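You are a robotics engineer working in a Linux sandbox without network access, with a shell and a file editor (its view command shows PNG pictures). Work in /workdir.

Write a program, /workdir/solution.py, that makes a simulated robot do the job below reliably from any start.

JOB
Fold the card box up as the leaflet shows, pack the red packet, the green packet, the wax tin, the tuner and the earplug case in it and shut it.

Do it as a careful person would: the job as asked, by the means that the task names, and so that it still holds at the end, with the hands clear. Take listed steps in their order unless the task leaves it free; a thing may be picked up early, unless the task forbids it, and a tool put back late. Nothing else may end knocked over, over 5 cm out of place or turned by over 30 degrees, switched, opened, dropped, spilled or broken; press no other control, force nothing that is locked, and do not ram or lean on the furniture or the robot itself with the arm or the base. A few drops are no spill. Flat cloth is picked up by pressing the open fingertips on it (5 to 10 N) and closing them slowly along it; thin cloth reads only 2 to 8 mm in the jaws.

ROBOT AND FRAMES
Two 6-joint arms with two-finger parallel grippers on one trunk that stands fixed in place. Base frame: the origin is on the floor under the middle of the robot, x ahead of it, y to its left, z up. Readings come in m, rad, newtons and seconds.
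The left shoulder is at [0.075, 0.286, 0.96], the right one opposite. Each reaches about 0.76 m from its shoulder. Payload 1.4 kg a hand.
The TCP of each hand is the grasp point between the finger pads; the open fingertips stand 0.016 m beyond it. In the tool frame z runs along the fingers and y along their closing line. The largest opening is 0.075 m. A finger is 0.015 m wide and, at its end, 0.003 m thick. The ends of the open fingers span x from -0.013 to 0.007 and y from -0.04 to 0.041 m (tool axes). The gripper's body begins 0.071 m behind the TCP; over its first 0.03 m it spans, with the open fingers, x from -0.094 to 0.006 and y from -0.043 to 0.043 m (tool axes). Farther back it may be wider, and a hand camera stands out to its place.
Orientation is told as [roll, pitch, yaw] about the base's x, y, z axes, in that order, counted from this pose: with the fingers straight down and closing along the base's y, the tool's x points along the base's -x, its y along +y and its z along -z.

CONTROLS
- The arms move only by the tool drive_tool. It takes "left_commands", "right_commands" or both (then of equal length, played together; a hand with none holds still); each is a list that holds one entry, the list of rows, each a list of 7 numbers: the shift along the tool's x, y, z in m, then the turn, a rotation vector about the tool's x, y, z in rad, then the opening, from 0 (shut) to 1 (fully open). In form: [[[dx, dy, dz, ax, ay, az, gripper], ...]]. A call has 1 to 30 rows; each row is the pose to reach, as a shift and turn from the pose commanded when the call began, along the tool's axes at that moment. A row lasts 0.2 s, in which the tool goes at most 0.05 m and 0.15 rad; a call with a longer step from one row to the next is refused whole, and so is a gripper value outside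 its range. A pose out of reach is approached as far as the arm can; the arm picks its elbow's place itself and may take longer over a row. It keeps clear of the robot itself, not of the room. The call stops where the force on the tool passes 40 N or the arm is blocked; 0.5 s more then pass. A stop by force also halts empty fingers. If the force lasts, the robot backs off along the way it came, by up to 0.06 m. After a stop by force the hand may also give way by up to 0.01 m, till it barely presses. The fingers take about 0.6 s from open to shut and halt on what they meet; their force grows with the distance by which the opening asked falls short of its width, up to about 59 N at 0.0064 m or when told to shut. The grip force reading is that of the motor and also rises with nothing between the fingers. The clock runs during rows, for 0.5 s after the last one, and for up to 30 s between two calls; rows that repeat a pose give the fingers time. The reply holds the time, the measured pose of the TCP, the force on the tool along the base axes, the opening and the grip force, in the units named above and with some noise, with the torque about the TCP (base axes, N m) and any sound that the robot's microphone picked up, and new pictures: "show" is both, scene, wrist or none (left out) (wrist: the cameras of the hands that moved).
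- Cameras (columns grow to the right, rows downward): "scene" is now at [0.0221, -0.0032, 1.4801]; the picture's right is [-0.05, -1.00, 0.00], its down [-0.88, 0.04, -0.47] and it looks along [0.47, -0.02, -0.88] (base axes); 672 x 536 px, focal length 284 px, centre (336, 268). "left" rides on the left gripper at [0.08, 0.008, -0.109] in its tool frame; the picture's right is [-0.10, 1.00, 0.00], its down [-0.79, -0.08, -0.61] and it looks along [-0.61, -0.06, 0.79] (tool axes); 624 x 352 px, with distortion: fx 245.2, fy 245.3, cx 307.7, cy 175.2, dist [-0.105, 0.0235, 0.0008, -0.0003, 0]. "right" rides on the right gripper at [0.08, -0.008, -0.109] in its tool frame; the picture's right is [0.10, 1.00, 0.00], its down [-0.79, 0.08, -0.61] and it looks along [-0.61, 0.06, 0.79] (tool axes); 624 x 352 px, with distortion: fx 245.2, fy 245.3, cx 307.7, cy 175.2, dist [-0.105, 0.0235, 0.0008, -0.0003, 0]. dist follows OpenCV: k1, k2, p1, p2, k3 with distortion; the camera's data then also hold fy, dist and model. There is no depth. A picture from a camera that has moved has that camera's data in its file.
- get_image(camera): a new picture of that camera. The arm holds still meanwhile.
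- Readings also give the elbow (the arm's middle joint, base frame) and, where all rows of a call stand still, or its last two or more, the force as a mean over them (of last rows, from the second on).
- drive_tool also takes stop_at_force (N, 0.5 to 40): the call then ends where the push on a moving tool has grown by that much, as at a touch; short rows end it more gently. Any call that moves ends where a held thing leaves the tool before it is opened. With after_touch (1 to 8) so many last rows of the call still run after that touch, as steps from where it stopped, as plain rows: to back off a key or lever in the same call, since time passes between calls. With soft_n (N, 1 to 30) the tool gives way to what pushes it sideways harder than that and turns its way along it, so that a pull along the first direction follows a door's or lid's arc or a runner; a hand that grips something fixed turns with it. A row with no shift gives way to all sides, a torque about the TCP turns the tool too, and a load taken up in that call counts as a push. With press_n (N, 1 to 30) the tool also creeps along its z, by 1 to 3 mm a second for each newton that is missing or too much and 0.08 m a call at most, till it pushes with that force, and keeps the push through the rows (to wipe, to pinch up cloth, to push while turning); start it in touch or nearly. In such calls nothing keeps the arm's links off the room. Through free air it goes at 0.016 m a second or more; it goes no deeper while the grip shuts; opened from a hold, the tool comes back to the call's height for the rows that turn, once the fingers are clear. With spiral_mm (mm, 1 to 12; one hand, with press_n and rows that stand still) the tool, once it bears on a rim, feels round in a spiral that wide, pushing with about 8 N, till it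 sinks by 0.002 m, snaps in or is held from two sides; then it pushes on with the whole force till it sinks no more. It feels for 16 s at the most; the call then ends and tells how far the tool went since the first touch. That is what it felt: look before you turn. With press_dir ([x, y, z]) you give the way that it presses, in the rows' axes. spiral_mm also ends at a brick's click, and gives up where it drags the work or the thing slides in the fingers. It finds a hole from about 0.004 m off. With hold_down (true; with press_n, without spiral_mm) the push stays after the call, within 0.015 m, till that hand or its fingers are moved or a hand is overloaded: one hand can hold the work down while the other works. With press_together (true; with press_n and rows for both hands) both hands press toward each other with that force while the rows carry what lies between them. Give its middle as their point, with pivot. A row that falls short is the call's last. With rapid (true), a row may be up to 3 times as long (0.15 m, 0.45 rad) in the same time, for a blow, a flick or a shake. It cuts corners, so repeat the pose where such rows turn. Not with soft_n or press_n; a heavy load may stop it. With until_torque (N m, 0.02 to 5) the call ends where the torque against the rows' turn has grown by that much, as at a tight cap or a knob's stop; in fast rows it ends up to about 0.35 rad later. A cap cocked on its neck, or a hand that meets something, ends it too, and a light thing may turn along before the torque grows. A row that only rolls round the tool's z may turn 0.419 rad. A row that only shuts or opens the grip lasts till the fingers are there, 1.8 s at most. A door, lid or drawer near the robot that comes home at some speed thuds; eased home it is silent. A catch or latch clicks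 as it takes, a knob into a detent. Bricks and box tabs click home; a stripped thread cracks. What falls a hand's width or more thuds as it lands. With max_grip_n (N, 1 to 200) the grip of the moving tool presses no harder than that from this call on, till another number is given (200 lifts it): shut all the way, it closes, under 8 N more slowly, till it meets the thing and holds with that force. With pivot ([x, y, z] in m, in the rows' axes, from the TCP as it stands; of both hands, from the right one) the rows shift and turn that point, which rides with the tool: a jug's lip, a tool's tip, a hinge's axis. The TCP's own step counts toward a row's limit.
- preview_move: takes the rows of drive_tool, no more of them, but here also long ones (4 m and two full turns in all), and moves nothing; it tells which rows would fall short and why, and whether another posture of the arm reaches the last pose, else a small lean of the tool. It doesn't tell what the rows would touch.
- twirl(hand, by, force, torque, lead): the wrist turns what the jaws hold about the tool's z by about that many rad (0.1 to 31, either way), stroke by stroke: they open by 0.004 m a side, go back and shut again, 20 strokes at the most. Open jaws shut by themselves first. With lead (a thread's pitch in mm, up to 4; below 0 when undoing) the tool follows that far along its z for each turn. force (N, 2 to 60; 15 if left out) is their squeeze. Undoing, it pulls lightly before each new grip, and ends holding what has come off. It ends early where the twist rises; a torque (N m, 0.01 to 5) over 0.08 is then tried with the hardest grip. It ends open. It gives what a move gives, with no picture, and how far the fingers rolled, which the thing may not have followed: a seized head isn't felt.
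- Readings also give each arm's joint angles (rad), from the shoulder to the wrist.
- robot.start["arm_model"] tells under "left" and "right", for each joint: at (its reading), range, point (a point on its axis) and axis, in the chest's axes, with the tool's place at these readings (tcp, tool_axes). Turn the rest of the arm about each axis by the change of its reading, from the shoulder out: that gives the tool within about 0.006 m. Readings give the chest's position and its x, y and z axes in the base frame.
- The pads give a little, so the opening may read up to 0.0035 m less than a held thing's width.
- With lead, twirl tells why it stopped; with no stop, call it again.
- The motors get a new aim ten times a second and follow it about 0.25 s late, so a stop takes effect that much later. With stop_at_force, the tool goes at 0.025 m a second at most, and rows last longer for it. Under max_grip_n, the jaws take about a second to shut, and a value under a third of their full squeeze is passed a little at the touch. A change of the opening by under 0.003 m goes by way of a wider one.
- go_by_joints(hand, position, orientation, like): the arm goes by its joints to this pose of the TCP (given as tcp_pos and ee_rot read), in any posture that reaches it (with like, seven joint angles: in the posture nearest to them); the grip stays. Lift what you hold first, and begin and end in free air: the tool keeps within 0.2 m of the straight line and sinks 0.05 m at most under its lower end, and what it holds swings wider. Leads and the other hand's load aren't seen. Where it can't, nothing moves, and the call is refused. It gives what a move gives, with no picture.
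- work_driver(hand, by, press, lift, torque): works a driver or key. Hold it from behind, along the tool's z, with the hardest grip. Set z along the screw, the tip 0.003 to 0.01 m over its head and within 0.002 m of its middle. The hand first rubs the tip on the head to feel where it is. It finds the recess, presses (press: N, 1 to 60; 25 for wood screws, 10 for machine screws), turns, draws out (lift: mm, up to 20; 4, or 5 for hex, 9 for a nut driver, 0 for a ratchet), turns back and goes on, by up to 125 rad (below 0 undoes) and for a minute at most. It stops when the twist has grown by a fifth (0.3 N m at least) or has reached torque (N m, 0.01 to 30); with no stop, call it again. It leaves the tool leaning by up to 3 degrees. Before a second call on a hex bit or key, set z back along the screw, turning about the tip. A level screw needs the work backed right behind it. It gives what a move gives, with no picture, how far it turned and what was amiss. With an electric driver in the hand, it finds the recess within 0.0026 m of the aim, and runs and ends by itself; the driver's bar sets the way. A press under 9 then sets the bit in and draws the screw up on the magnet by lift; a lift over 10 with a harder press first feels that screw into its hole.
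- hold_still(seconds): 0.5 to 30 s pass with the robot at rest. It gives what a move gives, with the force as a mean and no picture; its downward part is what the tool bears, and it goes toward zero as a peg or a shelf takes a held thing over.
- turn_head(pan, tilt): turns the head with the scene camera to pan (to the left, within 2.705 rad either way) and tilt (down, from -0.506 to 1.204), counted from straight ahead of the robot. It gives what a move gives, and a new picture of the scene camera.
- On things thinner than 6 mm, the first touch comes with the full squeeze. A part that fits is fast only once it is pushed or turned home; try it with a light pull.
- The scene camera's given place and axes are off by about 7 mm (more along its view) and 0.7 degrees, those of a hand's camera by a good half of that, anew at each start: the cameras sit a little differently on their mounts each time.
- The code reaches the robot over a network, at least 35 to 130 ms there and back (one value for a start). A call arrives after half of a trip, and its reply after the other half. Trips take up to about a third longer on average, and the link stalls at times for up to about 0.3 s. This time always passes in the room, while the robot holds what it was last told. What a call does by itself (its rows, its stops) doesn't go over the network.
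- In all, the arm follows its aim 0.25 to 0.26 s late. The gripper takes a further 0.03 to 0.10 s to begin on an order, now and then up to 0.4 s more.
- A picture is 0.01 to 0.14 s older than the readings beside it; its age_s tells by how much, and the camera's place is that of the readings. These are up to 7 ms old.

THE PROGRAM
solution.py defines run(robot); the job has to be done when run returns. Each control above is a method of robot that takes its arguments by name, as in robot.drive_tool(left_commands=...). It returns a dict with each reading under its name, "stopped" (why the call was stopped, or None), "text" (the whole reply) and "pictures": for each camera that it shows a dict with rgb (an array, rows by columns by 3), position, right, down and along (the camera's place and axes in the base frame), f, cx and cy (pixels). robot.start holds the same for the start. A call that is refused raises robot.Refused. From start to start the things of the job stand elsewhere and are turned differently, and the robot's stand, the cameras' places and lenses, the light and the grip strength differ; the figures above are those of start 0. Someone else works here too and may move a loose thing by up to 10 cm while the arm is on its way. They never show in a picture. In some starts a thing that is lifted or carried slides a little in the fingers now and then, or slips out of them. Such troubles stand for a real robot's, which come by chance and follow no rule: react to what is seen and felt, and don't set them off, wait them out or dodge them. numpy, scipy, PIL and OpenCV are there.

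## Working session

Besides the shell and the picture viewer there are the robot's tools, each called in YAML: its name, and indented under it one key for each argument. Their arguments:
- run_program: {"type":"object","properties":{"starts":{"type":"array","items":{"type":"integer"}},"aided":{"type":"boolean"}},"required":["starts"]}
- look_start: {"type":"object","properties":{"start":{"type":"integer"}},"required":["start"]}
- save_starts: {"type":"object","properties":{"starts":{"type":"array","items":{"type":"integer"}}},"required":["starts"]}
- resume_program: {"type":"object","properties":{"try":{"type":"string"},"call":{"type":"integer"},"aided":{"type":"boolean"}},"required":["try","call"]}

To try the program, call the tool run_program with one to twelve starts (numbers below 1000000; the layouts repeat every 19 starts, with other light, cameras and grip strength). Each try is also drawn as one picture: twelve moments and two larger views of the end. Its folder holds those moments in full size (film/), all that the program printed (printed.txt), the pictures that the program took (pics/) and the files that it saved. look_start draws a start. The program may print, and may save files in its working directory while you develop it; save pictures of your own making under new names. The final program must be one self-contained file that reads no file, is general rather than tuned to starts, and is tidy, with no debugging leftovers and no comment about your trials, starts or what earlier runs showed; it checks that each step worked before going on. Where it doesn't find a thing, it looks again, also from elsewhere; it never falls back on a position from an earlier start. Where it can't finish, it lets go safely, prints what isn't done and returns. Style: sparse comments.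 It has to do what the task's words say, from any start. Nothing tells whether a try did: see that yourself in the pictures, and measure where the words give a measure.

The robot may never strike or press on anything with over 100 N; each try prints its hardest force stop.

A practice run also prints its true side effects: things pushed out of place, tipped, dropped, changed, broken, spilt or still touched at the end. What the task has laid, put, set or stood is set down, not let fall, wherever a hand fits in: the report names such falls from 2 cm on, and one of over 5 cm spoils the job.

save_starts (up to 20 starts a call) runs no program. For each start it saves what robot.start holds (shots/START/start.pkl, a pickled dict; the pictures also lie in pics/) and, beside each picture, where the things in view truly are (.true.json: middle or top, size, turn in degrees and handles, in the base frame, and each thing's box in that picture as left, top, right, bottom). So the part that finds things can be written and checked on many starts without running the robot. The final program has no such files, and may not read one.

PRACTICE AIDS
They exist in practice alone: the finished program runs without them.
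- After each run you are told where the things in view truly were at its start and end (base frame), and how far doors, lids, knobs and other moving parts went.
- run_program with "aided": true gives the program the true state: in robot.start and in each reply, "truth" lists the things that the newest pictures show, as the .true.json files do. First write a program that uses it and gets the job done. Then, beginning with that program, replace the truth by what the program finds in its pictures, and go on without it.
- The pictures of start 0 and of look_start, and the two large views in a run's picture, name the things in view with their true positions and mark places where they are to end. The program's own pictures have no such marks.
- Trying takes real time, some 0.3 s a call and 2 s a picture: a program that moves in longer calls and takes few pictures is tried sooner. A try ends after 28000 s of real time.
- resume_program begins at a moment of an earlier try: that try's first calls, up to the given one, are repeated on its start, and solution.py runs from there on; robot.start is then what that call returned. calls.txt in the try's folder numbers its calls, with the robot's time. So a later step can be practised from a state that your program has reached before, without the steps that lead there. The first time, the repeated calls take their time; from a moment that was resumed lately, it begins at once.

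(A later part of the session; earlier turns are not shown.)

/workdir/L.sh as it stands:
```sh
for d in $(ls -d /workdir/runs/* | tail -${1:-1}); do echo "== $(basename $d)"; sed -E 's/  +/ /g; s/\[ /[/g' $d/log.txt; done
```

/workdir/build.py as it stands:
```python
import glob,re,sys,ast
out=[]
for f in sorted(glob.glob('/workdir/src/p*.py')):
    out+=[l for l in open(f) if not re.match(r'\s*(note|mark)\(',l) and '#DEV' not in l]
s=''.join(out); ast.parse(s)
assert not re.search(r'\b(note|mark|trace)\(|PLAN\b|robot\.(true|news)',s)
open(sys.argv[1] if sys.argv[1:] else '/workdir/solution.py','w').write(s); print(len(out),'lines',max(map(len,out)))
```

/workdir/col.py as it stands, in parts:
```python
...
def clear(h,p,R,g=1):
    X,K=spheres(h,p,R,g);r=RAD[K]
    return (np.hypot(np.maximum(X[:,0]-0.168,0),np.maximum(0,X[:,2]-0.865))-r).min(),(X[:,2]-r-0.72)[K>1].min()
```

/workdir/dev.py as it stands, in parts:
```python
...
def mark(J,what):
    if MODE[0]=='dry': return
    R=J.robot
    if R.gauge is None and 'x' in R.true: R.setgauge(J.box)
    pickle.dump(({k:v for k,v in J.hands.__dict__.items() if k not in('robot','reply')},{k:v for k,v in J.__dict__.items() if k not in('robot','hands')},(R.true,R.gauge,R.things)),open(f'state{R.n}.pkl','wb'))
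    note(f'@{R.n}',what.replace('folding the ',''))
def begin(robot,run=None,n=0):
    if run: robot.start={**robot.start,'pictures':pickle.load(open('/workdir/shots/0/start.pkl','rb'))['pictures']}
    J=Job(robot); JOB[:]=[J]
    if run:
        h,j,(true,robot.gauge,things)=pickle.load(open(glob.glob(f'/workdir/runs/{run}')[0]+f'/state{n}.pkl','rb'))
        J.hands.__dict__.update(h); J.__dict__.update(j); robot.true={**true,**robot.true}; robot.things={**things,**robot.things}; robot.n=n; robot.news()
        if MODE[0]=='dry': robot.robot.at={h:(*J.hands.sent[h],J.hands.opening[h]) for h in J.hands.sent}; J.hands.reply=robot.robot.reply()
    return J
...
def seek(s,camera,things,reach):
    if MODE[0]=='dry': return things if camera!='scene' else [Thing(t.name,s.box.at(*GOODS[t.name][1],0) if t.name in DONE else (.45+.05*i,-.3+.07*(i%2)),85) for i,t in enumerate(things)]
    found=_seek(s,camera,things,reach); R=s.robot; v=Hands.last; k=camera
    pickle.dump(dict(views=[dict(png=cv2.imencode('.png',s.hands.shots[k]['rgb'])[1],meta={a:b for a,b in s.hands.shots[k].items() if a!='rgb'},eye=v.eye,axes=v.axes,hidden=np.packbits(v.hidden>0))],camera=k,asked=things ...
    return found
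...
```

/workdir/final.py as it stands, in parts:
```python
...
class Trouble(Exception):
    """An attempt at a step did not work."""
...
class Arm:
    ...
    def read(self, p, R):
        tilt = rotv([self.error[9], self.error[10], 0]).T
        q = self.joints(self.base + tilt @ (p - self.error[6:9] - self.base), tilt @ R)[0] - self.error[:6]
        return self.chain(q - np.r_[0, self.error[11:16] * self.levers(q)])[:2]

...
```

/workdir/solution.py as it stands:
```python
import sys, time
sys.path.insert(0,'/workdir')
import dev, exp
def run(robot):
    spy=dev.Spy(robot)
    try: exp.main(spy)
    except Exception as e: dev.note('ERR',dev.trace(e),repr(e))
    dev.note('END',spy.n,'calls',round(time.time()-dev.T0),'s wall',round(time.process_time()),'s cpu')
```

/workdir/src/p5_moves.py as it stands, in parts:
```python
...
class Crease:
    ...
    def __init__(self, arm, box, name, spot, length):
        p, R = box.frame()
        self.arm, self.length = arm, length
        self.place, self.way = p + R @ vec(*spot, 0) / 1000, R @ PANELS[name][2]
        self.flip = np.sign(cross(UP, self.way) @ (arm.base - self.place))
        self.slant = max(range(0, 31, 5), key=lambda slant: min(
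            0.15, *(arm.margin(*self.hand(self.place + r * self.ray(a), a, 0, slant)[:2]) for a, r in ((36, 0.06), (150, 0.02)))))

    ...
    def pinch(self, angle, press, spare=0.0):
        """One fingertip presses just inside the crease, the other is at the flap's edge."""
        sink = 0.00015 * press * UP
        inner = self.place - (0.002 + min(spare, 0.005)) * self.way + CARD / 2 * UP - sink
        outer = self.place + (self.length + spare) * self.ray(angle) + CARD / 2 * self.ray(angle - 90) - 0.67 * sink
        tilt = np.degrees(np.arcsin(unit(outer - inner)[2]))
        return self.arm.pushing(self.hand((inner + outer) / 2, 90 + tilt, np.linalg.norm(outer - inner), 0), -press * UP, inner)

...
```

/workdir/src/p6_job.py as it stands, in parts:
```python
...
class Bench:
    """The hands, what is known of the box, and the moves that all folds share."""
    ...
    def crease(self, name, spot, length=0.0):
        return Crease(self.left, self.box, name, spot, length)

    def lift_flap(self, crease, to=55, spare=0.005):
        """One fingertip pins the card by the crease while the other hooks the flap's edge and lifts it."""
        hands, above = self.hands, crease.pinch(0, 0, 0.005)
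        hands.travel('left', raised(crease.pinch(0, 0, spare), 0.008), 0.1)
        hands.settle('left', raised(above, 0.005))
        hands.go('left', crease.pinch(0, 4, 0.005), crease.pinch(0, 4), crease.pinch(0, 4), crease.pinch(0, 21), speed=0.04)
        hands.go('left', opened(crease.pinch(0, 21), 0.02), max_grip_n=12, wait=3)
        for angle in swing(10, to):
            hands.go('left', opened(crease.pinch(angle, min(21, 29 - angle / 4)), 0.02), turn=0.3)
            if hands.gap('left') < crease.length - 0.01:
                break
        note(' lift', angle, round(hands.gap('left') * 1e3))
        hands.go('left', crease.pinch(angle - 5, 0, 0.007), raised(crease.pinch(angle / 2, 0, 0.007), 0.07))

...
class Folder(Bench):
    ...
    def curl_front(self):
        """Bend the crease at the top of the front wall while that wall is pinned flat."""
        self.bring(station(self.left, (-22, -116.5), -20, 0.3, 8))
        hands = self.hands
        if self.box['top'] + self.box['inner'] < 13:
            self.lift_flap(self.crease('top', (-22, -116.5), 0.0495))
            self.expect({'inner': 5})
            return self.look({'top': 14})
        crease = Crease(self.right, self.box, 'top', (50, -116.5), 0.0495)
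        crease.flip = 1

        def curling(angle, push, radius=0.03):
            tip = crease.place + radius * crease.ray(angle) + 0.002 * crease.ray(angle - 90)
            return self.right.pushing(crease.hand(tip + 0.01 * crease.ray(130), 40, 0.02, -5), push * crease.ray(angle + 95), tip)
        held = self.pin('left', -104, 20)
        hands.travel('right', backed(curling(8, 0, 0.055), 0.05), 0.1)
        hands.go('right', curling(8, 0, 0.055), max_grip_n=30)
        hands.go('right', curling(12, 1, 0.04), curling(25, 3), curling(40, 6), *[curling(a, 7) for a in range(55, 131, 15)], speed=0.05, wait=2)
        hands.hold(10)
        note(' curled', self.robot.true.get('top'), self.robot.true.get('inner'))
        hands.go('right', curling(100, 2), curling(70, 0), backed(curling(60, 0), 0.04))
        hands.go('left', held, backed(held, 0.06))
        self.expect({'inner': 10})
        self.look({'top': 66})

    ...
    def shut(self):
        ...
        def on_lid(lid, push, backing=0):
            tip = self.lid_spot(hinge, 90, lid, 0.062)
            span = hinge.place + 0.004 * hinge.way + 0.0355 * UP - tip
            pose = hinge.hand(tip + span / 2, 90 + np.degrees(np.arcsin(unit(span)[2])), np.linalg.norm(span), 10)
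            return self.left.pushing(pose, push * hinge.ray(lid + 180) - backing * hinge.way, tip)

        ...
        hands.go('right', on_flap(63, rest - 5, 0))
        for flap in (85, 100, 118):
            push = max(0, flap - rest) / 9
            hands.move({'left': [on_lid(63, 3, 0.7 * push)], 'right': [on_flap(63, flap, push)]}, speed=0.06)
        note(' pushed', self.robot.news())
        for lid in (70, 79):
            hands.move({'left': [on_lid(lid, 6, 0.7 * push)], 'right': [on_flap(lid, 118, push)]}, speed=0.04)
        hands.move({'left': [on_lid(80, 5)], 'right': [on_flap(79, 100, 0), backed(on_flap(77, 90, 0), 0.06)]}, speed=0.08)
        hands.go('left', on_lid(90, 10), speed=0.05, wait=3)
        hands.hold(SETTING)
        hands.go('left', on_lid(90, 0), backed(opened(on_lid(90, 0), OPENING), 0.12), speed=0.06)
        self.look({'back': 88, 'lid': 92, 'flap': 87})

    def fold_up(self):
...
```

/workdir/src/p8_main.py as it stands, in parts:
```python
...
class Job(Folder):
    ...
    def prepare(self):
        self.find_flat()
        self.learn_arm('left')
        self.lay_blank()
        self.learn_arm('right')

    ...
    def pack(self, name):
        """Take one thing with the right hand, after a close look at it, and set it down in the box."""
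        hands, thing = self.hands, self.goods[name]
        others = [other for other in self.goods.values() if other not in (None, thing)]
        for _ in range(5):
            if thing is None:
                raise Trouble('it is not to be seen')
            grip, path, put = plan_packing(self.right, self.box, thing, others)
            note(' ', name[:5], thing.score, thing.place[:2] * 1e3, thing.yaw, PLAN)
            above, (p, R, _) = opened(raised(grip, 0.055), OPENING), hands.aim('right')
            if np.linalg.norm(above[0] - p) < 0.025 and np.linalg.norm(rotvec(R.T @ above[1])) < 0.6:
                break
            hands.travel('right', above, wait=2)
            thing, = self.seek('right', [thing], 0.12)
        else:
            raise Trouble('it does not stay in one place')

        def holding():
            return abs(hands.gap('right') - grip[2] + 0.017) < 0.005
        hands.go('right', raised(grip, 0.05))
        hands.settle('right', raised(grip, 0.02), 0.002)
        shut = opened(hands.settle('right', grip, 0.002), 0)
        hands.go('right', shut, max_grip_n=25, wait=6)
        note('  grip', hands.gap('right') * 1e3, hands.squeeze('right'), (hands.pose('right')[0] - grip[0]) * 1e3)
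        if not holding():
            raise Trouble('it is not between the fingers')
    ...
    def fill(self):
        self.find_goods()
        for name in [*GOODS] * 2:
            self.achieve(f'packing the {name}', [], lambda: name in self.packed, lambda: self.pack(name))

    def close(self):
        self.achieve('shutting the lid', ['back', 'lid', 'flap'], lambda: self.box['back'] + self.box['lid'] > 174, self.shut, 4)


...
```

```bash
cd /workdir && for r in 24 32; do grep -B4 -A5 'TROUBLE' runs/083_start$r/log.txt | cut -c1-130; done; for r in 24 25; do grep ' shut:' runs/083_start$r/trace.txt | tail -7 | cut -c1-190; done
```

```text
@483 packing the green packet
  green 1.31 [ 507. -140.] 100 [1.14, 0.034, -100.0, 20.0, 89.0, 20.0]
  green 1.39 [ 503. -143.] 100 [1.14, 0.034, -100.0, 20.0, 89.0, 20.0]
  grip 0.0 35.9 [-0.1  0.4 -0.8]
TROUBLE it is not between the fingers ['achieve:32', '<lambda>:105', 'pack:79']
  > 
@500 packing the green packet
  green 1.24 [493. -63.] 100 [1.14, 0.034, 71.0, 20.0, 89.0, 20.0]
  green 1.4 [490. -59.] 100 [1.14, 0.034, 71.0, 20.0, 89.0, 20.0]
  grip 33.7 20.5 [-0.3  0.6  0.1]
  tuner 1.08 [ 451. -293.] 164 [1.16, 0.03, -17.0, 10.0, 88.0, 10.0]
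  tuner 0.73 [ 439. -374.] 164 [1.16, 0.03, -5.0, 10.0, 88.0, 10.0]
  tuner 0.68 [ 438. -382.] 164 [1.16, 0.03, -4.0, 10.0, 88.0, 10.0]
  grip 0.0 3.6 [ -0.5 -11.6  -2. ]
TROUBLE it is not between the fingers ['achieve:32', '<lambda>:105', 'pack:79']
  >  !top-6 !inner+5
@571 packing the tuner
  tuner 1.29 [ 373. -244.] 156 [1.14, 0.03, -34.0, 20.0, 88.0, 20.0]
  tuner 1.3 [ 375. -247.] 156 [1.14, 0.03, -33.0, 20.0, 88.0, 20.0]
  grip 29.4 22.0 [-0.3 -0.1 -0.2]
601 shut:443 l(-8,43,57) e(6,2,2) F(1,1,2) g70.5/0 r(-12,-59,86) e(-2,-9,-3) F(0,-3,2) g0.0/19 flap=89
602 shut:443 l(-8,43,57) e(7,5,1) F(1,3,2) g70.3/0 r(-12,-50,85) e(-3,-15,-13) F(-5,-9,2) g0.0/18 flap=113
603 shut:446 l(-9,41,53) e(10,3,4) F(-0,6,4) g69.5/2 r(-11,-51,70) e(-4,-14,-15) F(-1,-4,-1) g0.0/19 rbe=90 lid=72 flap=121
604 shut:446 l(-9,41,48) e(9,3,5) F(-2,5,5) g69.0/0 r(-11,-52,52) e(-5,-15,-17) F(1,-4,-1) g0.0/19 lid=81 flap=124
605 shut:447 l(-9,44,47) e(9,-4,7) F(1,1,3) g69.5/0 r(-10,-110,91) e(0,1,-3) F(-2,-1,0) g0.0/20 back=86 lbe=89 lid=86 flap=91
606 shut:448 l(-12,46,40) e(16,-13,13) F(0,2,9) g66.6/0 lid=94
608 shut:450 l(-32,62,159) e(-1,0,-0) F(-1,-1,-2) g74.1/0 flap=86
702 shut:443 l(-10,44,56) e(5,3,1) F(1,2,1) g70.6/0 r(-10,-58,86) e(0,-8,-4) F(-2,-5,2) g0.1/17 rbe=91 flap=92
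703 shut:443 l(-10,43,56) e(6,6,-0) F(2,4,3) g70.6/0 r(-10,-51,86) e(-2,-16,-13) F(-1,-7,1) g0.1/17 flap=112
704 shut:446 l(-10,42,53) e(9,5,5) F(-0,5,3) g69.8/2 r(-10,-52,72) e(-3,-15,-14) F(1,-3,0) g0.1/17 lid=73 flap=119
705 shut:446 l(-10,40,47) e(8,3,4) F(-1,4,5) g69.0/3 r(-10,-54,50) e(-4,-17,-20) F(0,-3,-1) g0.1/17 lid=83
706 shut:447 l(-10,43,46) e(8,-6,7) F(0,-0,2) g68.7/1 r(-11,-109,93) e(-1,2,-2) F(5,3,-2) g0.1/17 back=86 lbe=89 lid=86 flap=91
707 shut:448 l(-12,44,39) e(17,-14,13) F(-1,0,9) g66.7/0 lid=95
709 shut:450 l(-33,62,156) e(-2,-0,-3) F(-1,-2,-3) g73.8/0 flap=84
```

```bash
cd /workdir && grep -o -E '^[0-9]+ [a-z_]+:[0-9]+ .*heard.*' runs/08[03]*/trace.txt | sed -E 's/ [lr]\(.*(top=|heard)/ \1/' | cut -c1-150
```

```text
runs/080_start11/trace.txt:283 seat_front:309 heard: click, click
runs/080_start18/trace.txt:273 seat_front:309 heard: click, click
runs/080_start3/trace.txt:240 let_go:156 heard: click, click
runs/080_start4/trace.txt:279 seat_front:305 heard: click, click
runs/080_start7/trace.txt:250 seat_front:309 heard: click, click
runs/080_start9/trace.txt:264 seat_front:309 heard: click, click
runs/083_start20/trace.txt:264 seat_front:310 heard: click, click
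runs/083_start24/trace.txt:239 seat_front:310 heard: click, click
runs/083_start25/trace.txt:325 seat_front:310 heard: click, click
runs/083_start31/trace.txt:241 let_go:157 heard: click, click
runs/083_start32/trace.txt:253 seat_front:310 heard: click, click
runs/083_start34/trace.txt:276 seat_front:310 heard: click, click
runs/083_start36/trace.txt:281 seat_front:310 heard: click, click
```

```bash
cd /workdir && python - <<'E'
f='src/p5_moves.py'; s=open(f).read()
s=s.replace("self.arm, self.length = arm, length","self.arm, self.length, self.inset = arm, length, 0.002").replace("(0.002 + min(spare, 0.005))","(self.inset + min(spare, 0.005))")
open(f,'w').write(s)
f='src/p6_job.py'; s=open(f).read()
s=s.replace("if hands.gap('left') < crease.length - 0.01:","if hands.gap('left') < crease.length + crease.inset - 0.012:")
s=s.replace("""            self.lift_flap(self.crease('top', (-22, -116.5), 0.0495))
""","""            crease = self.crease('top', (-22, -116.5), 0.0495)
            # A fingertip on the narrow top strip would leave all of the bend to the next crease.
            crease.inset = 0.01
            self.lift_flap(crease)
""")
s=s.replace("on_lid(90, 10), speed","on_lid(90, 7.5), speed")
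open(f,'w').write(s)
f='src/p8_main.py'; s=open(f).read()
s=s.replace("""            if thing is None:
                raise Trouble('it is not to be seen')
""","""            if thing is None:
                raise Trouble('it is not to be seen')
""").replace("""            thing, = self.seek('right', [thing], 0.12)
""","""            thing, = self.seek('right', [thing], 0.12)
            if thing and thing.score < 1 - 0.1 * self.further[name]:
                self.further[name] += 1
                thing = None
""")
open(f,'w').write(s)
E
cat > exp.py <<'E'
from dev import *
MODE[0]='eye'
class Stop(Exception): pass
def main(robot):
    J=begin(robot,*FROM)
    if not FROM: J.prepare()
    if STOP:
        def stop(*a): raise Stop()
        setattr(Job,STOP,stop)
    J.fold_up(); J.fill(); J.close()
FROM=()
STOP='fold_tuck'
E
```

```text
(no output)
```

run_program:
  starts: [27,20,24,36]
  aided: true

```text
start 27: the program ran to its end; ended at 762 s after 324 calls; force stops 0; side effects: none; picture: runs/084_start27/film.png
truly, at the start (base frame, m): card box middle [0.394, 0.086, 0.721], turned -12.0 degrees; red packet middle [0.486, -0.279, 0.734], turned -125.0 degrees; card box inside top [0.395, 0.088, 0.723], turned -12.0 degrees; green packet middle [0.435, -0.352, 0.734], turned -125.0 degrees; wax tin middle [0.43, -0.237, 0.734], turned -125.0 degrees; tuner middle [0.378, -0.311, 0.734], turned -125.0 degrees; earplug case middle [0.348, -0.235, 0.734], turned -125.0 degrees; card box left front ear middle [0.262, 0.016, 0.721], turned to -0.0 degrees (shut 90.0, open 0.0); goods tray middle [0.404, -0.274, 0.726], turned -125.0 degrees; card box front wall middle [0.374, -0.006, 0.721], turned to -0.0 degrees (shut 90.0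, open 0.0); card box wall top middle [0.369, -0.032, 0.721], turned to -0.0 degrees (shut 90.0, open 0.0); card box inner wall middle [0.363, -0.056, 0.721], turned to 0.0 degrees (shut 90.0, open 0.0); card box left side middle [0.283, 0.11, 0.721], turned to 0.0 degrees (shut 90.0, open 0.0); card box left back ear middle [0.303, 0.202, 0.721], turned to 0.0 degrees (shut 90.0, open 0.0); card box right front ear middle [0.485, -0.033, 0.721], turned to -0.0 degrees (shut 90.0, open 0.0); card box back wall middle [0.415, 0.178, 0.721], turned to -0.0 degrees (shut 90.0, open 0.0)
truly, at the end (base frame, m): card box middle [0.382, 0.181, 0.722], turned -20.0 degrees; red packet middle [0.486, -0.279, 0.734], turned -125.0 degrees; card box inside top [0.382, 0.182, 0.723], turned -20.0 degrees; green packet middle [0.435, -0.352, 0.734], turned -125.0 degrees; wax tin middle [0.43, -0.237, 0.734], turned -125.0 degrees; earplug case middle [0.348, -0.235, 0.734], turned -125.0 degrees; card box left lid wing middle [0.347, 0.391, 0.722], turned to 0.8 degrees (shut 90.0, open 0.0); card box left back ear middle [0.327, 0.3, 0.744], turned to -0.7 degrees (shut 90.0, open 0.0); card box lid middle [0.444, 0.353, 0.722], turned to 0.1 degrees (shut 90.0, open 0.0); card box lid flap middle [0.473, 0.433, 0.722], turned to 0.4 degrees (shut 90.0, open 0.0); goods tray middle [0.404, -0.274, 0.726], turned -125.0 degrees; card box left side middle [0.295, 0.212, 0.744], turned to 89.3 degrees (shut 90.0, open 0.0); card box back wall middle [0.414, 0.269, 0.722], turned to -0.2 degrees (shut 90.0, open 0.0); card box right back ear middle [0.5, 0.238, 0.744], turned to -1.4 degrees (shut 90.0, open 0.0); card box right lid wing middle [0.543, 0.321, 0.722], turned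 to 1.3 degrees (shut 90.0, open 0.0); card box wall top middle [0.359, 0.116, 0.767], turned to 81.3 degrees (shut 90.0, open 0.0)
truly, parts that move: card box left front ear turns from 90 (shut) to 0 (open) degrees: -0 at the start, -5.6 to 126.4 on the way, 89.6 at the end; card box front wall turns from 90 (shut) to 0 (open) degrees: -0 at the start, -0.3 to 94.1 on the way, 89.4 at the end; card box wall top turns from 90 (shut) to 0 (open) degrees: -0 at the start, -0 to 119.2 on the way, 81.3 at the end; card box inner wall turns from 90 (shut) to 0 (open) degrees: 0 at the start, 0 to 111.3 on the way, 97.7 at the end; card box left side turns from 90 (shut) to 0 (open) degrees: 0 at the start, 0 to 138.4 on the way, 89.3 at the end; card box left back ear turns from 90 (shut) to 0 (open) degrees: 0 at the start, -5.8 to 0.5 on the way, -0.7 at the end; card box right front ear turns from 90 (shut) to 0 (open) degrees: -0 at the start, -5.8 to 120.4 on the way, 89.6 at the end; card box back wall turns from 90 (shut) to 0 (open) degrees: -0 at the start, -1.9 to 1.2 on the way, -0.2 at the end

start 20: the program ran to its end; ended at 676 s after 277 calls; force stops 0; side effects: none; picture: runs/084_start20/film.png
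truly, at the start (base frame, m): card box middle [0.341, 0.06, 0.721], turned -71.0 degrees; red packet middle [0.331, -0.21, 0.734], turned 15.0 degrees; card box inside top [0.343, 0.061, 0.723], turned -71.0 degrees; green packet middle [0.417, -0.188, 0.734], turned 15.0 degrees; wax tin middle [0.347, -0.278, 0.734], turned 15.0 degrees; tuner middle [0.434, -0.256, 0.734], turned 15.0 degrees; earplug case middle [0.407, -0.333, 0.734], turned 15.0 degrees; card box front wall middle [0.252, 0.03, 0.721], turned to -0.0 degrees (shut 90.0, open 0.0); card box wall top middle [0.228, 0.021, 0.721], turned to -0.0 degrees (shut 90.0, open 0.0); card box inner wall middle [0.204, 0.013, 0.721], turned to 0.0 degrees (shut 90.0, open 0.0); card box right front ear middle [0.287, -0.079, 0.721], turned to -0.0 degrees (shut 90.0, open 0.0); card box left front ear middle [0.213, 0.137, 0.721], turned to -0.0 degrees (shut 90.0, open 0.0); card box right side middle [0.378, -0.048, 0.721], turned to 0.0 degrees (shut 90.0, open 0.0); card box left side middle [0.305, 0.168, 0.721], turned to 0.0 degrees (shut 90.0, open 0.0); card box back wall middle [0.431, 0.091, 0.721], turned to -0.0 degrees (shut 90.0, open 0.0); card box right back ear middle [0.467, -0.017, 0.721], turned to 0.0 degrees (shut 90.0, open 0.0)
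truly, at the end (base frame, m): card box middle [0.364, 0.168, 0.722], turned -19.0 degrees; red packet middle [0.331, -0.21, 0.734], turned 15.0 degrees; card box inside top [0.365, 0.17, 0.723], turned -19.0 degrees; green packet middle [0.417, -0.188, 0.734], turned 15.0 degrees; wax tin middle [0.347, -0.278, 0.734], turned 15.0 degrees; tuner middle [0.434, -0.256, 0.734], turned 15.0 degrees; card box left lid wing middle [0.328, 0.378, 0.722], turned to 0.2 degrees (shut 90.0, open 0.0); card box left back ear middle [0.309, 0.287, 0.744], turned to 0.2 degrees (shut 90.0, open 0.0); card box lid middle [0.425, 0.341, 0.721], turned to 0.2 degrees (shut 90.0, open 0.0); card box lid flap middle [0.453, 0.421, 0.722], turned to 0.1 degrees (shut 90.0, open 0.0); goods tray middle [0.39, -0.267, 0.726], turned 15.0 degrees; card box back wall middle [0.396, 0.257, 0.722], turned to -0.3 degrees (shut 90.0, open 0.0); card box left side middle [0.278, 0.198, 0.744], turned to 89.1 degrees (shut 90.0, open 0.0); card box right lid wing middle [0.524, 0.31, 0.722], turned to 0.4 degrees (shut 90.0, open 0.0); card box right back ear middle [0.482, 0.226, 0.744], turned to -1.1 degrees (shut 90.0, open 0.0); card box wall top middle [0.342, 0.103, 0.767], turned to 89.0 degrees (shut 90.0, open 0.0)
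truly, parts that move: card box front wall turns from 90 (shut) to 0 (open) degrees: -0 at the start, -0.2 to 94.1 on the way, 89.4 at the end; card box wall top turns from 90 (shut) to 0 (open) degrees: -0 at the start, -0 to 105.5 on the way, 89 at the end; card box inner wall turns from 90 (shut) to 0 (open) degrees: 0 at the start, 0 to 109.8 on the way, 90.1 at the end; card box right front ear turns from 90 (shut) to 0 (open) degrees: -0 at the start, -6.2 to 121.1 on the way, 89.6 at the end; card box left front ear turns from 90 (shut) to 0 (open) degrees: -0 at the start, -6 to 131.5 on the way, 89.6 at the end; card box right side turns from 90 (shut) to 0 (open) degrees: 0 at the start, 0 to 138.8 on the way, 91 at the end; card box left side turns from 90 (shut) to 0 (open) degrees: 0 at the start, 0 to 138.7 on the way, 89.1 at the end; card box back wall turns from 90 (shut) to 0 (open) degrees: -0 at the start, -1.3 to 0.5 on the way, -0.3 at the end

start 24: the program ran to its end; ended at 696 s after 298 calls; force stops 0; side effects: none; picture: runs/084_start24/film.png
truly, at the start (base frame, m): card box middle [0.406, 0.172, 0.721], turned -83.0 degrees; red packet middle [0.496, -0.045, 0.734], turned -81.0 degrees; card box inside top [0.408, 0.172, 0.723], turned -83.0 degrees; green packet middle [0.511, -0.133, 0.734], turned -81.0 degrees; wax tin middle [0.427, -0.055, 0.734], turned -81.0 degrees; tuner middle [0.441, -0.144, 0.734], turned -81.0 degrees; earplug case middle [0.367, -0.11, 0.734], turned -81.0 degrees; card box wall top middle [0.287, 0.158, 0.721], turned to -0.0 degrees (shut 90.0, open 0.0); card box front wall middle [0.312, 0.161, 0.721], turned to -0.0 degrees (shut 90.0, open 0.0); card box inner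 wall middle [0.261, 0.155, 0.721], turned to 0.0 degrees (shut 90.0, open 0.0); goods tray middle [0.434, -0.099, 0.726], turned -81.0 degrees; card box left front ear middle [0.296, 0.274, 0.721], turned to -0.0 degrees (shut 90.0, open 0.0); card box right front ear middle [0.324, 0.048, 0.721], turned to -0.0 degrees (shut 90.0, open 0.0); card box left side middle [0.392, 0.286, 0.721], turned to 0.0 degrees (shut 90.0, open 0.0); card box right side middle [0.42, 0.059, 0.721], turned to 0.0 degrees (shut 90.0, open 0.0); card box back wall middle [0.5, 0.183, 0.721], turned to -0.0 degrees (shut 90.0, open 0.0)
truly, at the end (base frame, m): card box middle [0.374, 0.171, 0.722], turned -18.0 degrees; red packet middle [0.496, -0.045, 0.734], turned -81.0 degrees; card box inside top [0.375, 0.173, 0.723], turned -18.0 degrees; green packet middle [0.511, -0.133, 0.734], turned -81.0 degrees; wax tin middle [0.427, -0.055, 0.734], turned -81.0 degrees; tuner middle [0.441, -0.144, 0.734], turned -81.0 degrees; earplug case middle [0.367, -0.11, 0.734], turned -81.0 degrees; card box left lid wing middle [0.334, 0.381, 0.722], turned to 0.3 degrees (shut 90.0, open 0.0); card box left back ear middle [0.316, 0.289, 0.744], turned to -0.6 degrees (shut 90.0, open 0.0); card box lid middle [0.432, 0.345, 0.721], turned to 0.3 degrees (shut 90.0, open 0.0); card box lid flap middle [0.458, 0.426, 0.722], turned to 0.1 degrees (shut 90.0, open 0.0); goods tray middle [0.434, -0.099, 0.726], turned -81.0 degrees; card box back wall middle [0.404, 0.261, 0.722], turned to -0.3 degrees (shut 90.0, open 0.0); card box left side middle [0.287, 0.2, 0.744], turned to 89.0 degrees (shut 90.0, open 0.0); card box wall top middle [0.353, 0.106, 0.767], turned to 80.5 degrees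 (shut 90.0, open 0.0); card box front wall middle [0.352, 0.103, 0.744], turned to 89.4 degrees (shut 90.0, open 0.0)
truly, parts that move: card box wall top turns from 90 (shut) to 0 (open) degrees: -0 at the start, -0 to 107.5 on the way, 80.5 at the end; card box front wall turns from 90 (shut) to 0 (open) degrees: -0 at the start, -0.3 to 93.7 on the way, 89.4 at the end; card box inner wall turns from 90 (shut) to 0 (open) degrees: 0 at the start, 0 to 109.9 on the way, 98.4 at the end; card box left front ear turns from 90 (shut) to 0 (open) degrees: -0 at the start, -5.6 to 129.2 on the way, 89.6 at the end; card box right front ear turns from 90 (shut) to 0 (open) degrees: -0 at the start, -5.6 to 123.3 on the way, 89.6 at the end; card box left side turns from 90 (shut) to 0 (open) degrees: 0 at the start, 0 to 138.4 on the way, 89 at the end; card box right side turns from 90 (shut) to 0 (open) degrees: 0 at the start, 0 to 138.4 on the way, 91.1 at the end; card box back wall turns from 90 (shut) to 0 (open) degrees: -0 at the start, -1.6 to 0.9 on the way, -0.3 at the end

start 36: the program ran to its end; ended at 673 s after 291 calls; force stops 0; side effects: none; picture: runs/084_start36/film.png
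truly, at the start (base frame, m): card box middle [0.404, 0.243, 0.721], turned 14.0 degrees; red packet middle [0.384, -0.209, 0.734], turned 3.0 degrees; card box inside top [0.404, 0.244, 0.723], turned 14.0 degrees; green packet middle [0.473, -0.204, 0.734], turned 3.0 degrees; wax tin middle [0.386, -0.279, 0.734], turned 3.0 degrees; tuner middle [0.476, -0.274, 0.734], turned 3.0 degrees; earplug case middle [0.435, -0.344, 0.734], turned 3.0 degrees; card box left front ear middle [0.317, 0.122, 0.721], turned to -0.0 degrees (shut 90.0, open 0.0); card box inner wall middle [0.439, 0.101, 0.721], turned to 0.0 degrees (shut 90.0, open 0.0); card box wall top middle [0.433, 0.126, 0.721], turned to -0.0 degrees (shut 90.0, open 0.0); card box front wall middle [0.427, 0.151, 0.721], turned to -0.0 degrees (shut 90.0, open 0.0); card box left side middle [0.293, 0.215, 0.721], turned to 0.0 degrees (shut 90.0, open 0.0); card box left back ear middle [0.271, 0.306, 0.721], turned to 0.0 degrees (shut 90.0, open 0.0); card box right front ear middle [0.538, 0.176, 0.721], turned to -0.0 degrees (shut 90.0, open 0.0); card box back wall middle [0.382, 0.334, 0.721], turned to -0.0 degrees (shut 90.0, open 0.0); card box right side middle [0.515, 0.27, 0.721], turned to 0.0 degrees (shut 90.0, open 0.0)
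truly, at the end (base frame, m): card box middle [0.386, 0.325, 0.722], turned -12.0 degrees; red packet middle [0.384, -0.209, 0.734], turned 3.0 degrees; card box inside top [0.386, 0.326, 0.723], turned -12.0 degrees; green packet middle [0.473, -0.204, 0.734], turned 3.0 degrees; tuner middle [0.476, -0.274, 0.734], turned 3.0 degrees; card box left back ear middle [0.311, 0.437, 0.743], turned to -0.8 degrees (shut 90.0, open 0.0); card box left side middle [0.292, 0.345, 0.744], turned to 77.4 degrees (shut 90.0, open 0.0); card box back wall middle [0.406, 0.417, 0.721], turned to 0.1 degrees (shut 90.0, open 0.0); card box left lid wing middle [0.324, 0.529, 0.722], turned to 0.1 degrees (shut 90.0, open 0.0); card box left front ear middle [0.301, 0.264, 0.75], turned to 71.7 degrees (shut 90.0, open 0.0); card box lid middle [0.425, 0.504, 0.722], turned to -0.0 degrees (shut 90.0, open 0.0); card box right back ear middle [0.502, 0.395, 0.743], turned to -0.9 degrees (shut 90.0, open 0.0); card box right side middle [0.482, 0.304, 0.743], turned to 72.9 degrees (shut 90.0, open 0.0); card box front wall middle [0.366, 0.233, 0.722], turned to -0.3 degrees (shut 90.0, open 0.0); goods tray middle [0.431, -0.276, 0.726], turned 3.0 degrees; card box right front ear middle [0.44, 0.234, 0.751], turned to 71.6 degrees (shut 90.0, open 0.0)
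truly, parts that move: card box left front ear turns from 90 (shut) to 0 (open) degrees: -0 at the start, -5.7 to 124.4 on the way, 71.7 at the end; card box inner wall turns from 90 (shut) to 0 (open) degrees: 0 at the start, -1.1 to 13.8 on the way, -0.5 at the end; card box wall top turns from 90 (shut) to 0 (open) degrees: -0 at the start, -0 to 28.2 on the way, 9.1 at the end; card box front wall turns from 90 (shut) to 0 (open) degrees: -0 at the start, -0.5 to 0.5 on the way, -0.3 at the end; card box left side turns from 90 (shut) to 0 (open) degrees: 0 at the start, 0 to 138.5 on the way, 77.4 at the end; card box left back ear turns from 90 (shut) to 0 (open) degrees: 0 at the start, -5.9 to 0.1 on the way, -0.8 at the end; card box right front ear turns from 90 (shut) to 0 (open) degrees: -0 at the start, -6 to 123.7 on the way, 71.6 at the end; card box back wall turns from 90 (shut) to 0 (open) degrees: -0 at the start, -0.4 to 0.4 on the way, 0.1 at the end
```

```bash
cd /workdir; for r in runs/084*; do echo == $r; sed -E 's/  +/ /g; s/\[ /[/g' $r/log.txt | sed -n '/bending/,/ flap$/p' | cut -c1-110 | grep -v -E '^ > x=|held'; grep -A400 -m1 "^$(grep -m1 bending $r/log.txt | cut -c2-4) " $r/trace.txt | grep -m7 -E 'lift_flap:1(29|31|35)' | sed -E 's/.* g/g/' | tr '\n' '|'; done
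```

```text
== runs/084_start20
@157 bending the top of the front wall
 lift 43.75 44
 > top=4 inner=5 !lfe+6 ?top0
@182 bending the top of the front wall
 lift 43.75 44
 > y=321 inner=9 !lfe+6 ?top12
@197 bending the top of the front wall
 curled 105.5 23.8
 > top=58 !lfe+6 ?top65
@210 locking the front wall
 lift 55.0 42
 > y=328 front=23 top=62 inner=12 !lfe+5
@225 locking the front wall
 squeezed 9.0 y=169 front=90 top=71 inner=110 ls=89
 > top=80 inner=99 !top-16 !ls-12 ?inner107
@270 locking the front wall
 > top=89 inner=90 !top-7
@277 flap
== runs/084_start24
@145 bending the top of the front wall
 lift 43.75 46
 > y=317 top=5 inner=3 !lfe+10 ?top6
@171 bending the top of the front wall
 lift 32.5 47
 > y=324 !lfe+10 ?top7
@185 bending the top of the front wall
 lift 32.5 45
 > y=333 !lfe+10 ?top7
@198 bending the top of the front wall
 > y=311 ls=78
 lift 43.75 45
 > top=8 inner=7 ?top13
@223 bending the top of the front wall
 curled 107.5 17.8
 > top=59 ?top58
@236 locking the front wall
 lift 55.0 41
 > y=324 top=63 front=23 inner=10 ?front23
@253 locking the front wall
 squeezed 9.1 y=172 top=71 front=90 inner=109 ls=89
 > top=80 inner=98 ?inner97
@298 flap
== runs/084_start27
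@162 bending the top of the front wall
 lift 43.75 45
 > top=6 ?top0
@185 bending the top of the front wall
 lift 32.5 45
 > y=318 ?top4
@200 bending the top of the front wall
 lift 21.25 46
 > inner=2 ?top0
@213 bending the top of the front wall
 lift 21.25 46
 > ?top4
@225 bending the top of the front wall
 lift 21.25 46
 > y=325 ?top5
@238 bending the top of the front wall
 lift 43.75 45
 > top=11 ?top12
@253 bending the top of the front wall
 curled 119.2 12.4
 > top=70 inner=6 ?top66
@266 locking the front wall
 lift 55.0 43
 > front=23
@282 locking the front wall
 squeezed 9.6 front=90 top=69 inner=111 ls=90
 > y=181 top=81 inner=98 ?front90 ?inner97
@324 flap
== runs/084_start36
@165 bending the top of the front wall
 lift 43.75 46
 > y=310 top=8 ?top4
@189 bending the top of the front wall
 lift 32.5 45
 > ?top-1
@202 bending the top of the front wall
 lift 32.5 46
 > y=320 ?top5
@215 bending the top of the front wall
 lift 32.5 47
 > y=327 ?top4
@230 bending the top of the front wall
 > y=303 ls=77
 lift 32.5 45
 > ?top4
@252 bending the top of the front wall
 lift 32.5 45
 > y=314 ?top0
@265 bending the top of the front wall
 lift 32.5 45
@277 bending the top of the front wall
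 lift 32.5 46
 > y=325 ?top5
ERR ['fold_up:463', 'achieve:38'] Failure('bending the top of the front wall')
END 291 calls 497 s wall 22 s cpu
```

```bash
cd /workdir && for r in 084_start36 084_start27 084_start24; do echo $r; awk -v a=$(grep -m1 bending runs/$r/log.txt | cut -c2-4) '$1>a' runs/$r/trace.txt | grep -m14 -E 'lift_flap:1(28|29|31|35)' | cut -c15-; done; echo; for r in 083_start24 083_start34; do echo $r; awk -v a=$(grep -m1 bending runs/$r/log.txt | cut -c2-4) '$1>a' runs/$r/trace.txt | grep -m8 -E 'lift_flap:1(28|29|31|35)' | cut -c15-; done
```

```text
084_start36
128 l(-22,-137,2) e(8,6,27) F(0,-0,19) g60.1/2 
129 l(-22,-137,2) e(8,6,27) F(-0,-1,19) g59.7/9 
131 l(-22,-136,6) e(10,-1,26) F(1,-1,21) g59.5/10 inner=6 top=6
131 l(-22,-134,11) e(10,-7,28) F(1,-1,21) g58.4/9 inner=12 top=13
131 l(-22,-133,15) e(8,-15,32) F(-2,-2,21) g53.8/7 top=22
131 l(-21,-134,17) e(4,-23,32) F(1,-4,13) g45.6/9 top=28
135 l(-23,-136,81) e(-1,-1,-1) F(-1,0,-1) g70.1/0 y=310 inner=-1 top=8
128 l(-20,-137,2) e(9,7,26) F(-2,-1,19) g61.5/10 
129 l(-20,-137,2) e(9,7,26) F(-1,-1,19) g61.3/9 
131 l(-20,-137,6) e(11,-1,26) F(0,-1,18) g57.5/11 inner=3 top=15
131 l(-20,-138,10) e(11,-10,27) F(-2,-2,19) g49.9/8 inner=8 top=21
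131 l(-20,-136,14) e(9,-18,30) F(-2,-1,19) g44.8/15 inner=13 top=25
135 l(-22,-138,77) e(-0,-1,-2) F(1,1,-0) g70.9/0 inner=-1 top=7
128 l(-22,-137,2) e(8,7,26) F(1,0,18) g60.4/6 
084_start27
128 l(-23,-139,-0) e(11,5,30) F(1,-0,20) g59.8/3 
129 l(-23,-139,-0) e(11,4,31) F(1,0,21) g58.3/10 
131 l(-23,-138,4) e(13,-2,30) F(-1,-1,21) g57.8/8 top=6 inner=6
131 l(-23,-136,8) e(12,-9,32) F(1,-1,21) g57.1/8 top=13 inner=12
131 l(-23,-135,12) e(10,-17,35) F(2,0,19) g51.8/5 top=21
131 l(-23,-136,15) e(5,-24,35) F(0,-3,18) g45.4/11 top=25 inner=17
135 l(-24,-134,80) e(-2,2,-2) F(1,1,-2) g70.3/0 y=312 top=6 inner=1
128 l(-22,-138,-1) e(12,6,30) F(-2,-1,21) g61.1/8 
129 l(-22,-139,-0) e(12,5,30) F(1,0,21) g58.0/13 
131 l(-22,-138,4) e(13,-1,29) F(-1,-1,24) g57.3/10 top=12 inner=6
131 l(-22,-136,8) e(13,-8,31) F(-0,-1,21) g53.7/8 top=18 inner=11
131 l(-22,-136,11) e(11,-17,34) F(3,-0,20) g45.4/7 top=22 inner=15
135 l(-25,-135,77) e(-3,2,-3) F(1,-0,-2) g70.1/0 top=7 inner=2
128 l(-21,-140,-1) e(13,5,29) F(1,-1,20) g60.8/7 
084_start24
128 l(-22,-137,-0) e(12,6,30) F(-1,0,20) g60.7/4 
129 l(-21,-140,0) e(12,3,30) F(1,1,21) g53.6/11 
131 l(-21,-139,4) e(14,-3,29) F(1,-2,21) g53.2/9 top=6 inner=6
131 l(-21,-136,9) e(14,-9,31) F(-1,-1,22) g52.7/10 top=12 inner=12
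131 l(-21,-135,13) e(12,-17,35) F(2,-2,18) g48.8/6 top=20 inner=14
131 l(-21,-134,15) e(7,-23,35) F(-1,-4,14) g45.8/9 inner=20
135 l(-26,-136,79) e(-4,-1,-3) F(-1,-0,-1) g69.8/0 y=317 top=5 inner=3
128 l(-22,-137,-1) e(12,7,29) F(1,-0,22) g62.0/4 
129 l(-22,-136,-1) e(12,7,29) F(-1,-1,22) g61.3/16 
131 l(-21,-135,4) e(13,1,29) F(-0,-2,25) g60.6/12 top=11 inner=9
131 l(-21,-134,9) e(13,-7,31) F(0,-1,22) g58.1/8 top=17 inner=15
131 l(-22,-134,12) e(10,-16,34) F(0,-1,18) g47.4/5 top=22 inner=18
135 l(-23,-135,78) e(-1,1,-2) F(3,1,-2) g71.2/0 y=324 top=6 inner=5
128 l(-22,-137,-0) e(11,7,29) F(-1,-1,20) g60.7/3 

083_start24
128 l(-24,-141,-0) e(10,5,31) F(-1,-1,22) g52.5/4 
129 l(-24,-141,-0) e(10,5,31) F(-2,0,21) g51.7/11 
131 l(-23,-140,4) e(13,-3,31) F(2,-2,21) g51.2/9 top=6 inner=6
131 l(-24,-137,9) e(12,-10,34) F(0,0,22) g50.5/10 top=12 inner=12
131 l(-24,-137,13) e(9,-19,39) F(-2,-2,21) g45.6/5 top=22
131 l(-24,-134,16) e(4,-22,41) F(-3,-2,20) g44.7/8 inner=26
131 l(-24,-130,20) e(2,-21,42) F(-3,-3,14) g44.0/9 top=19 inner=40
135 l(-25,-136,84) e(-3,3,-1) F(-2,-1,0) g64.8/0 top=6 inner=15
083_start34
128 l(-21,-141,1) e(9,4,28) F(3,-3,21) g52.5/3 
129 l(-21,-141,1) e(9,4,28) F(2,-2,21) g52.3/9 
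131 l(-21,-139,5) e(12,-4,28) F(-2,-1,21) g51.7/10 inner=6 top=6
131 l(-21,-137,10) e(13,-11,30) F(-0,-1,20) g50.7/10 inner=12 top=13
131 l(-21,-136,14) e(10,-20,35) F(1,-3,20) g47.0/6 top=22
131 l(-21,-134,17) e(5,-22,37) F(-0,-1,16) g45.4/10 inner=25
131 l(-21,-131,20) e(2,-22,39) F(-0,-2,12) g43.6/9 inner=38
135 l(-24,-137,82) e(-2,1,-3) F(1,0,-1) g62.8/0 inner=14 top=7
```

```bash
cd /workdir && python - <<'E'
f='src/p5_moves.py'; s=open(f).read()
s=s.replace("self.arm, self.length, self.inset = arm, length, 0.002","self.arm, self.length, self.inset = arm, length, 0.0").replace("(self.inset + min(spare, 0.005))","max(self.inset, 0.002 + min(spare, 0.005))")
open(f,'w').write(s)
f='src/p6_job.py'; s=open(f).read()
s=s.replace("if hands.gap('left') < crease.length + crease.inset - 0.012:","if hands.gap('left') < crease.length - 0.01:").replace("crease.inset = 0.01\n","crease.inset = 0.02\n")
open(f,'w').write(s)
E
sed -i "s/^FROM=.*/FROM=('084_start36',165)/; s/^STOP=.*/STOP='roll_front'/" exp.py
```

```text
(no output)
```

resume_program:
  try: "084_start36"
  call: 165
  aided: true

```text
start 36: the program ran to its end; ended at 827 s after 131 calls; force stops 0; side effects: none; picture: runs/085_start36/film.png
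truly, at the start (base frame, m): card box middle [0.404, 0.243, 0.721], turned 14.0 degrees; red packet middle [0.384, -0.209, 0.734], turned 3.0 degrees; card box inside top [0.404, 0.244, 0.723], turned 14.0 degrees; green packet middle [0.473, -0.204, 0.734], turned 3.0 degrees; wax tin middle [0.386, -0.279, 0.734], turned 3.0 degrees; tuner middle [0.476, -0.274, 0.734], turned 3.0 degrees; earplug case middle [0.435, -0.344, 0.734], turned 3.0 degrees; card box left front ear middle [0.317, 0.122, 0.721], turned to -0.0 degrees (shut 90.0, open 0.0); card box inner wall middle [0.439, 0.101, 0.721], turned to 0.0 degrees (shut 90.0, open 0.0); card box wall top middle [0.433, 0.126, 0.721], turned to -0.0 degrees (shut 90.0, open 0.0); card box front wall middle [0.427, 0.151, 0.721], turned to -0.0 degrees (shut 90.0, open 0.0); card box left side middle [0.293, 0.215, 0.721], turned to 0.0 degrees (shut 90.0, open 0.0); card box left back ear middle [0.271, 0.306, 0.721], turned to 0.0 degrees (shut 90.0, open 0.0); card box right front ear middle [0.538, 0.176, 0.721], turned to -0.0 degrees (shut 90.0, open 0.0); card box back wall middle [0.382, 0.334, 0.721], turned to -0.0 degrees (shut 90.0, open 0.0); card box right side middle [0.515, 0.27, 0.721], turned to 0.0 degrees (shut 90.0, open 0.0)
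truly, at the end (base frame, m): card box middle [0.366, 0.313, 0.723], turned -6.0 degrees; card box inside top [0.366, 0.315, 0.724], turned -6.0 degrees; green packet middle [0.473, -0.204, 0.734], turned 3.0 degrees; tuner middle [0.476, -0.274, 0.734], turned 3.0 degrees; card box left back ear middle [0.278, 0.417, 0.743], turned to -0.7 degrees (shut 90.0, open 0.0); card box left side middle [0.269, 0.324, 0.745], turned to 74.1 degrees (shut 90.0, open 0.0); card box back wall middle [0.376, 0.407, 0.722], turned to 0.5 degrees (shut 90.0, open 0.0); card box left lid wing middle [0.281, 0.509, 0.722], turned to 1.2 degrees (shut 90.0, open 0.0); card box lid middle [0.385, 0.496, 0.722], turned to 0.3 degrees (shut 90.0, open 0.0); card box left front ear middle [0.287, 0.245, 0.753], turned to 72.4 degrees (shut 90.0, open 0.0); card box right back ear middle [0.475, 0.397, 0.742], turned to -0.8 degrees (shut 90.0, open 0.0); card box right side middle [0.466, 0.304, 0.744], turned to 67.7 degrees (shut 90.0, open 0.0); card box lid flap middle [0.393, 0.58, 0.721], turned to 0.0 degrees (shut 90.0, open 0.0); card box right lid wing middle [0.488, 0.488, 0.722], turned to 0.1 degrees (shut 90.0, open 0.0); goods tray middle [0.431, -0.276, 0.726], turned 3.0 degrees; card box front wall middle [0.357, 0.22, 0.723], turned to -3.8 degrees (shut 90.0, open 0.0)
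truly, parts that move: card box left front ear turns from 90 (shut) to 0 (open) degrees: -0 at the start, -5.7 to 124.4 on the way, 72.4 at the end; card box inner wall turns from 90 (shut) to 0 (open) degrees: 0 at the start, 0 to 37.8 on the way, 21.6 at the end; card box wall top turns from 90 (shut) to 0 (open) degrees: -0 at the start, -0 to 14.4 on the way, 1.1 at the end; card box front wall turns from 90 (shut) to 0 (open) degrees: -0 at the start, -23.1 to 0.5 on the way, -3.8 at the end; card box left side turns from 90 (shut) to 0 (open) degrees: 0 at the start, 0 to 138.5 on the way, 74.1 at the end; card box left back ear turns from 90 (shut) to 0 (open) degrees: 0 at the start, -5.9 to 0.1 on the way, -0.7 at the end; card box right front ear turns from 90 (shut) to 0 (open) degrees: -0 at the start, -13.4 to 123.7 on the way, 14 at the end; card box back wall turns from 90 (shut) to 0 (open) degrees: -0 at the start, -0.7 to 2.7 on the way, 0.5 at the end
bending the top of the front wall: the right hand cannot reach
```

```bash
cd /workdir && sh L.sh 1; grep -m24 -E 'lift_flap:1(28|29|31|35)' $(ls -d runs/* | tail -1)/trace.txt | cut -c15-
```

```text
== 085_start36
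@165 right side
 > x=355 y=272 yaw=-112
 bent 141.0
 > x=348 front=-4 rfe=6 rs=84 !rfe+68
@185 bending the top of the front wall
 > x=378 y=301 yaw=-13
 lift 55.0 48
 > y=308 inner=17 rfe=12 rs=68 ?top12
@209 bending the top of the front wall
 curled 10.2 34.9
 > ?top6
@222 bending the top of the front wall
 curled 10.2 35.1
 > yaw=-10 ?top7
@235 bending the top of the front wall
 curled 10.0 35.6
 > inner=20 ?top7
@248 bending the top of the front wall
 curled 9.9 35.5
 > x=370 ?top7
@261 bending the top of the front wall
 curled 9.6 35.9
 > yaw=-7 ?top7
@274 bending the top of the front wall
unreachable (18, 20, array([382.5, 97.4, 777.1]), array([48.1, 43.1, 121.5, -30.9, 67.7, -114.1]))
TROUBLE the right hand cannot reach ['achieve:32', 'curl_front:280']
 > 
@283 bending the top of the front wall
 curled 9.5 36.3
 > inner=22 ?top8
ERR ['fold_up:463', 'achieve:38'] Failure('bending the top of the front wall')
END 296 calls 574 s wall 12 s cpu
128 l(-23,-133,2) e(7,7,27) F(1,-1,20) g70.2/0 front=-0
129 l(-23,-133,2) e(7,7,27) F(1,-2,19) g69.1/10 
131 l(-23,-132,6) e(9,1,26) F(2,-2,24) g68.8/9 inner=6 top=7
131 l(-23,-130,11) e(9,-5,27) F(1,-2,20) g67.6/8 inner=13 top=12 rs=76
131 l(-22,-127,15) e(8,-10,30) F(-1,-1,21) g65.0/8 inner=24 rfe=8 rs=65
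131 l(-22,-126,18) e(4,-16,29) F(-1,-1,16) g57.0/5 inner=38 rfe=11
131 l(-22,-126,19) e(1,-21,28) F(2,-3,8) g47.8/0 inner=17 top=0
135 l(-24,-131,82) e(-2,1,-3) F(-0,-0,-2) g72.2/0 y=308 front=-4 rs=68
```

```bash
cd /workdir && cat > exp.py <<'E'
from dev import *
MODE[0]='eye'
class Stop(Exception): pass
def main(robot):
    J=begin(robot,*FROM)
    if not FROM: J.prepare()
    else:
        at=[l.split(' ',1)[1].strip() for l in open(f'/workdir/runs/{FROM[0]}/log.txt') if l.startswith(f'@{FROM[1]} ')]; old=Bench.achieve
        def achieve(s,what,*a):
            if at and what.replace('folding the ','')!=at[0]: return
            at.clear(); old(s,what,*a)
        Bench.achieve=achieve
    if STOP:
        def stop(*a): raise Stop()
        setattr(Job,STOP,stop)
    J.fold_up(); J.fill(); J.close()
FROM=('084_start36',165)
STOP='roll_front'
E
```

```text
(no output)
```

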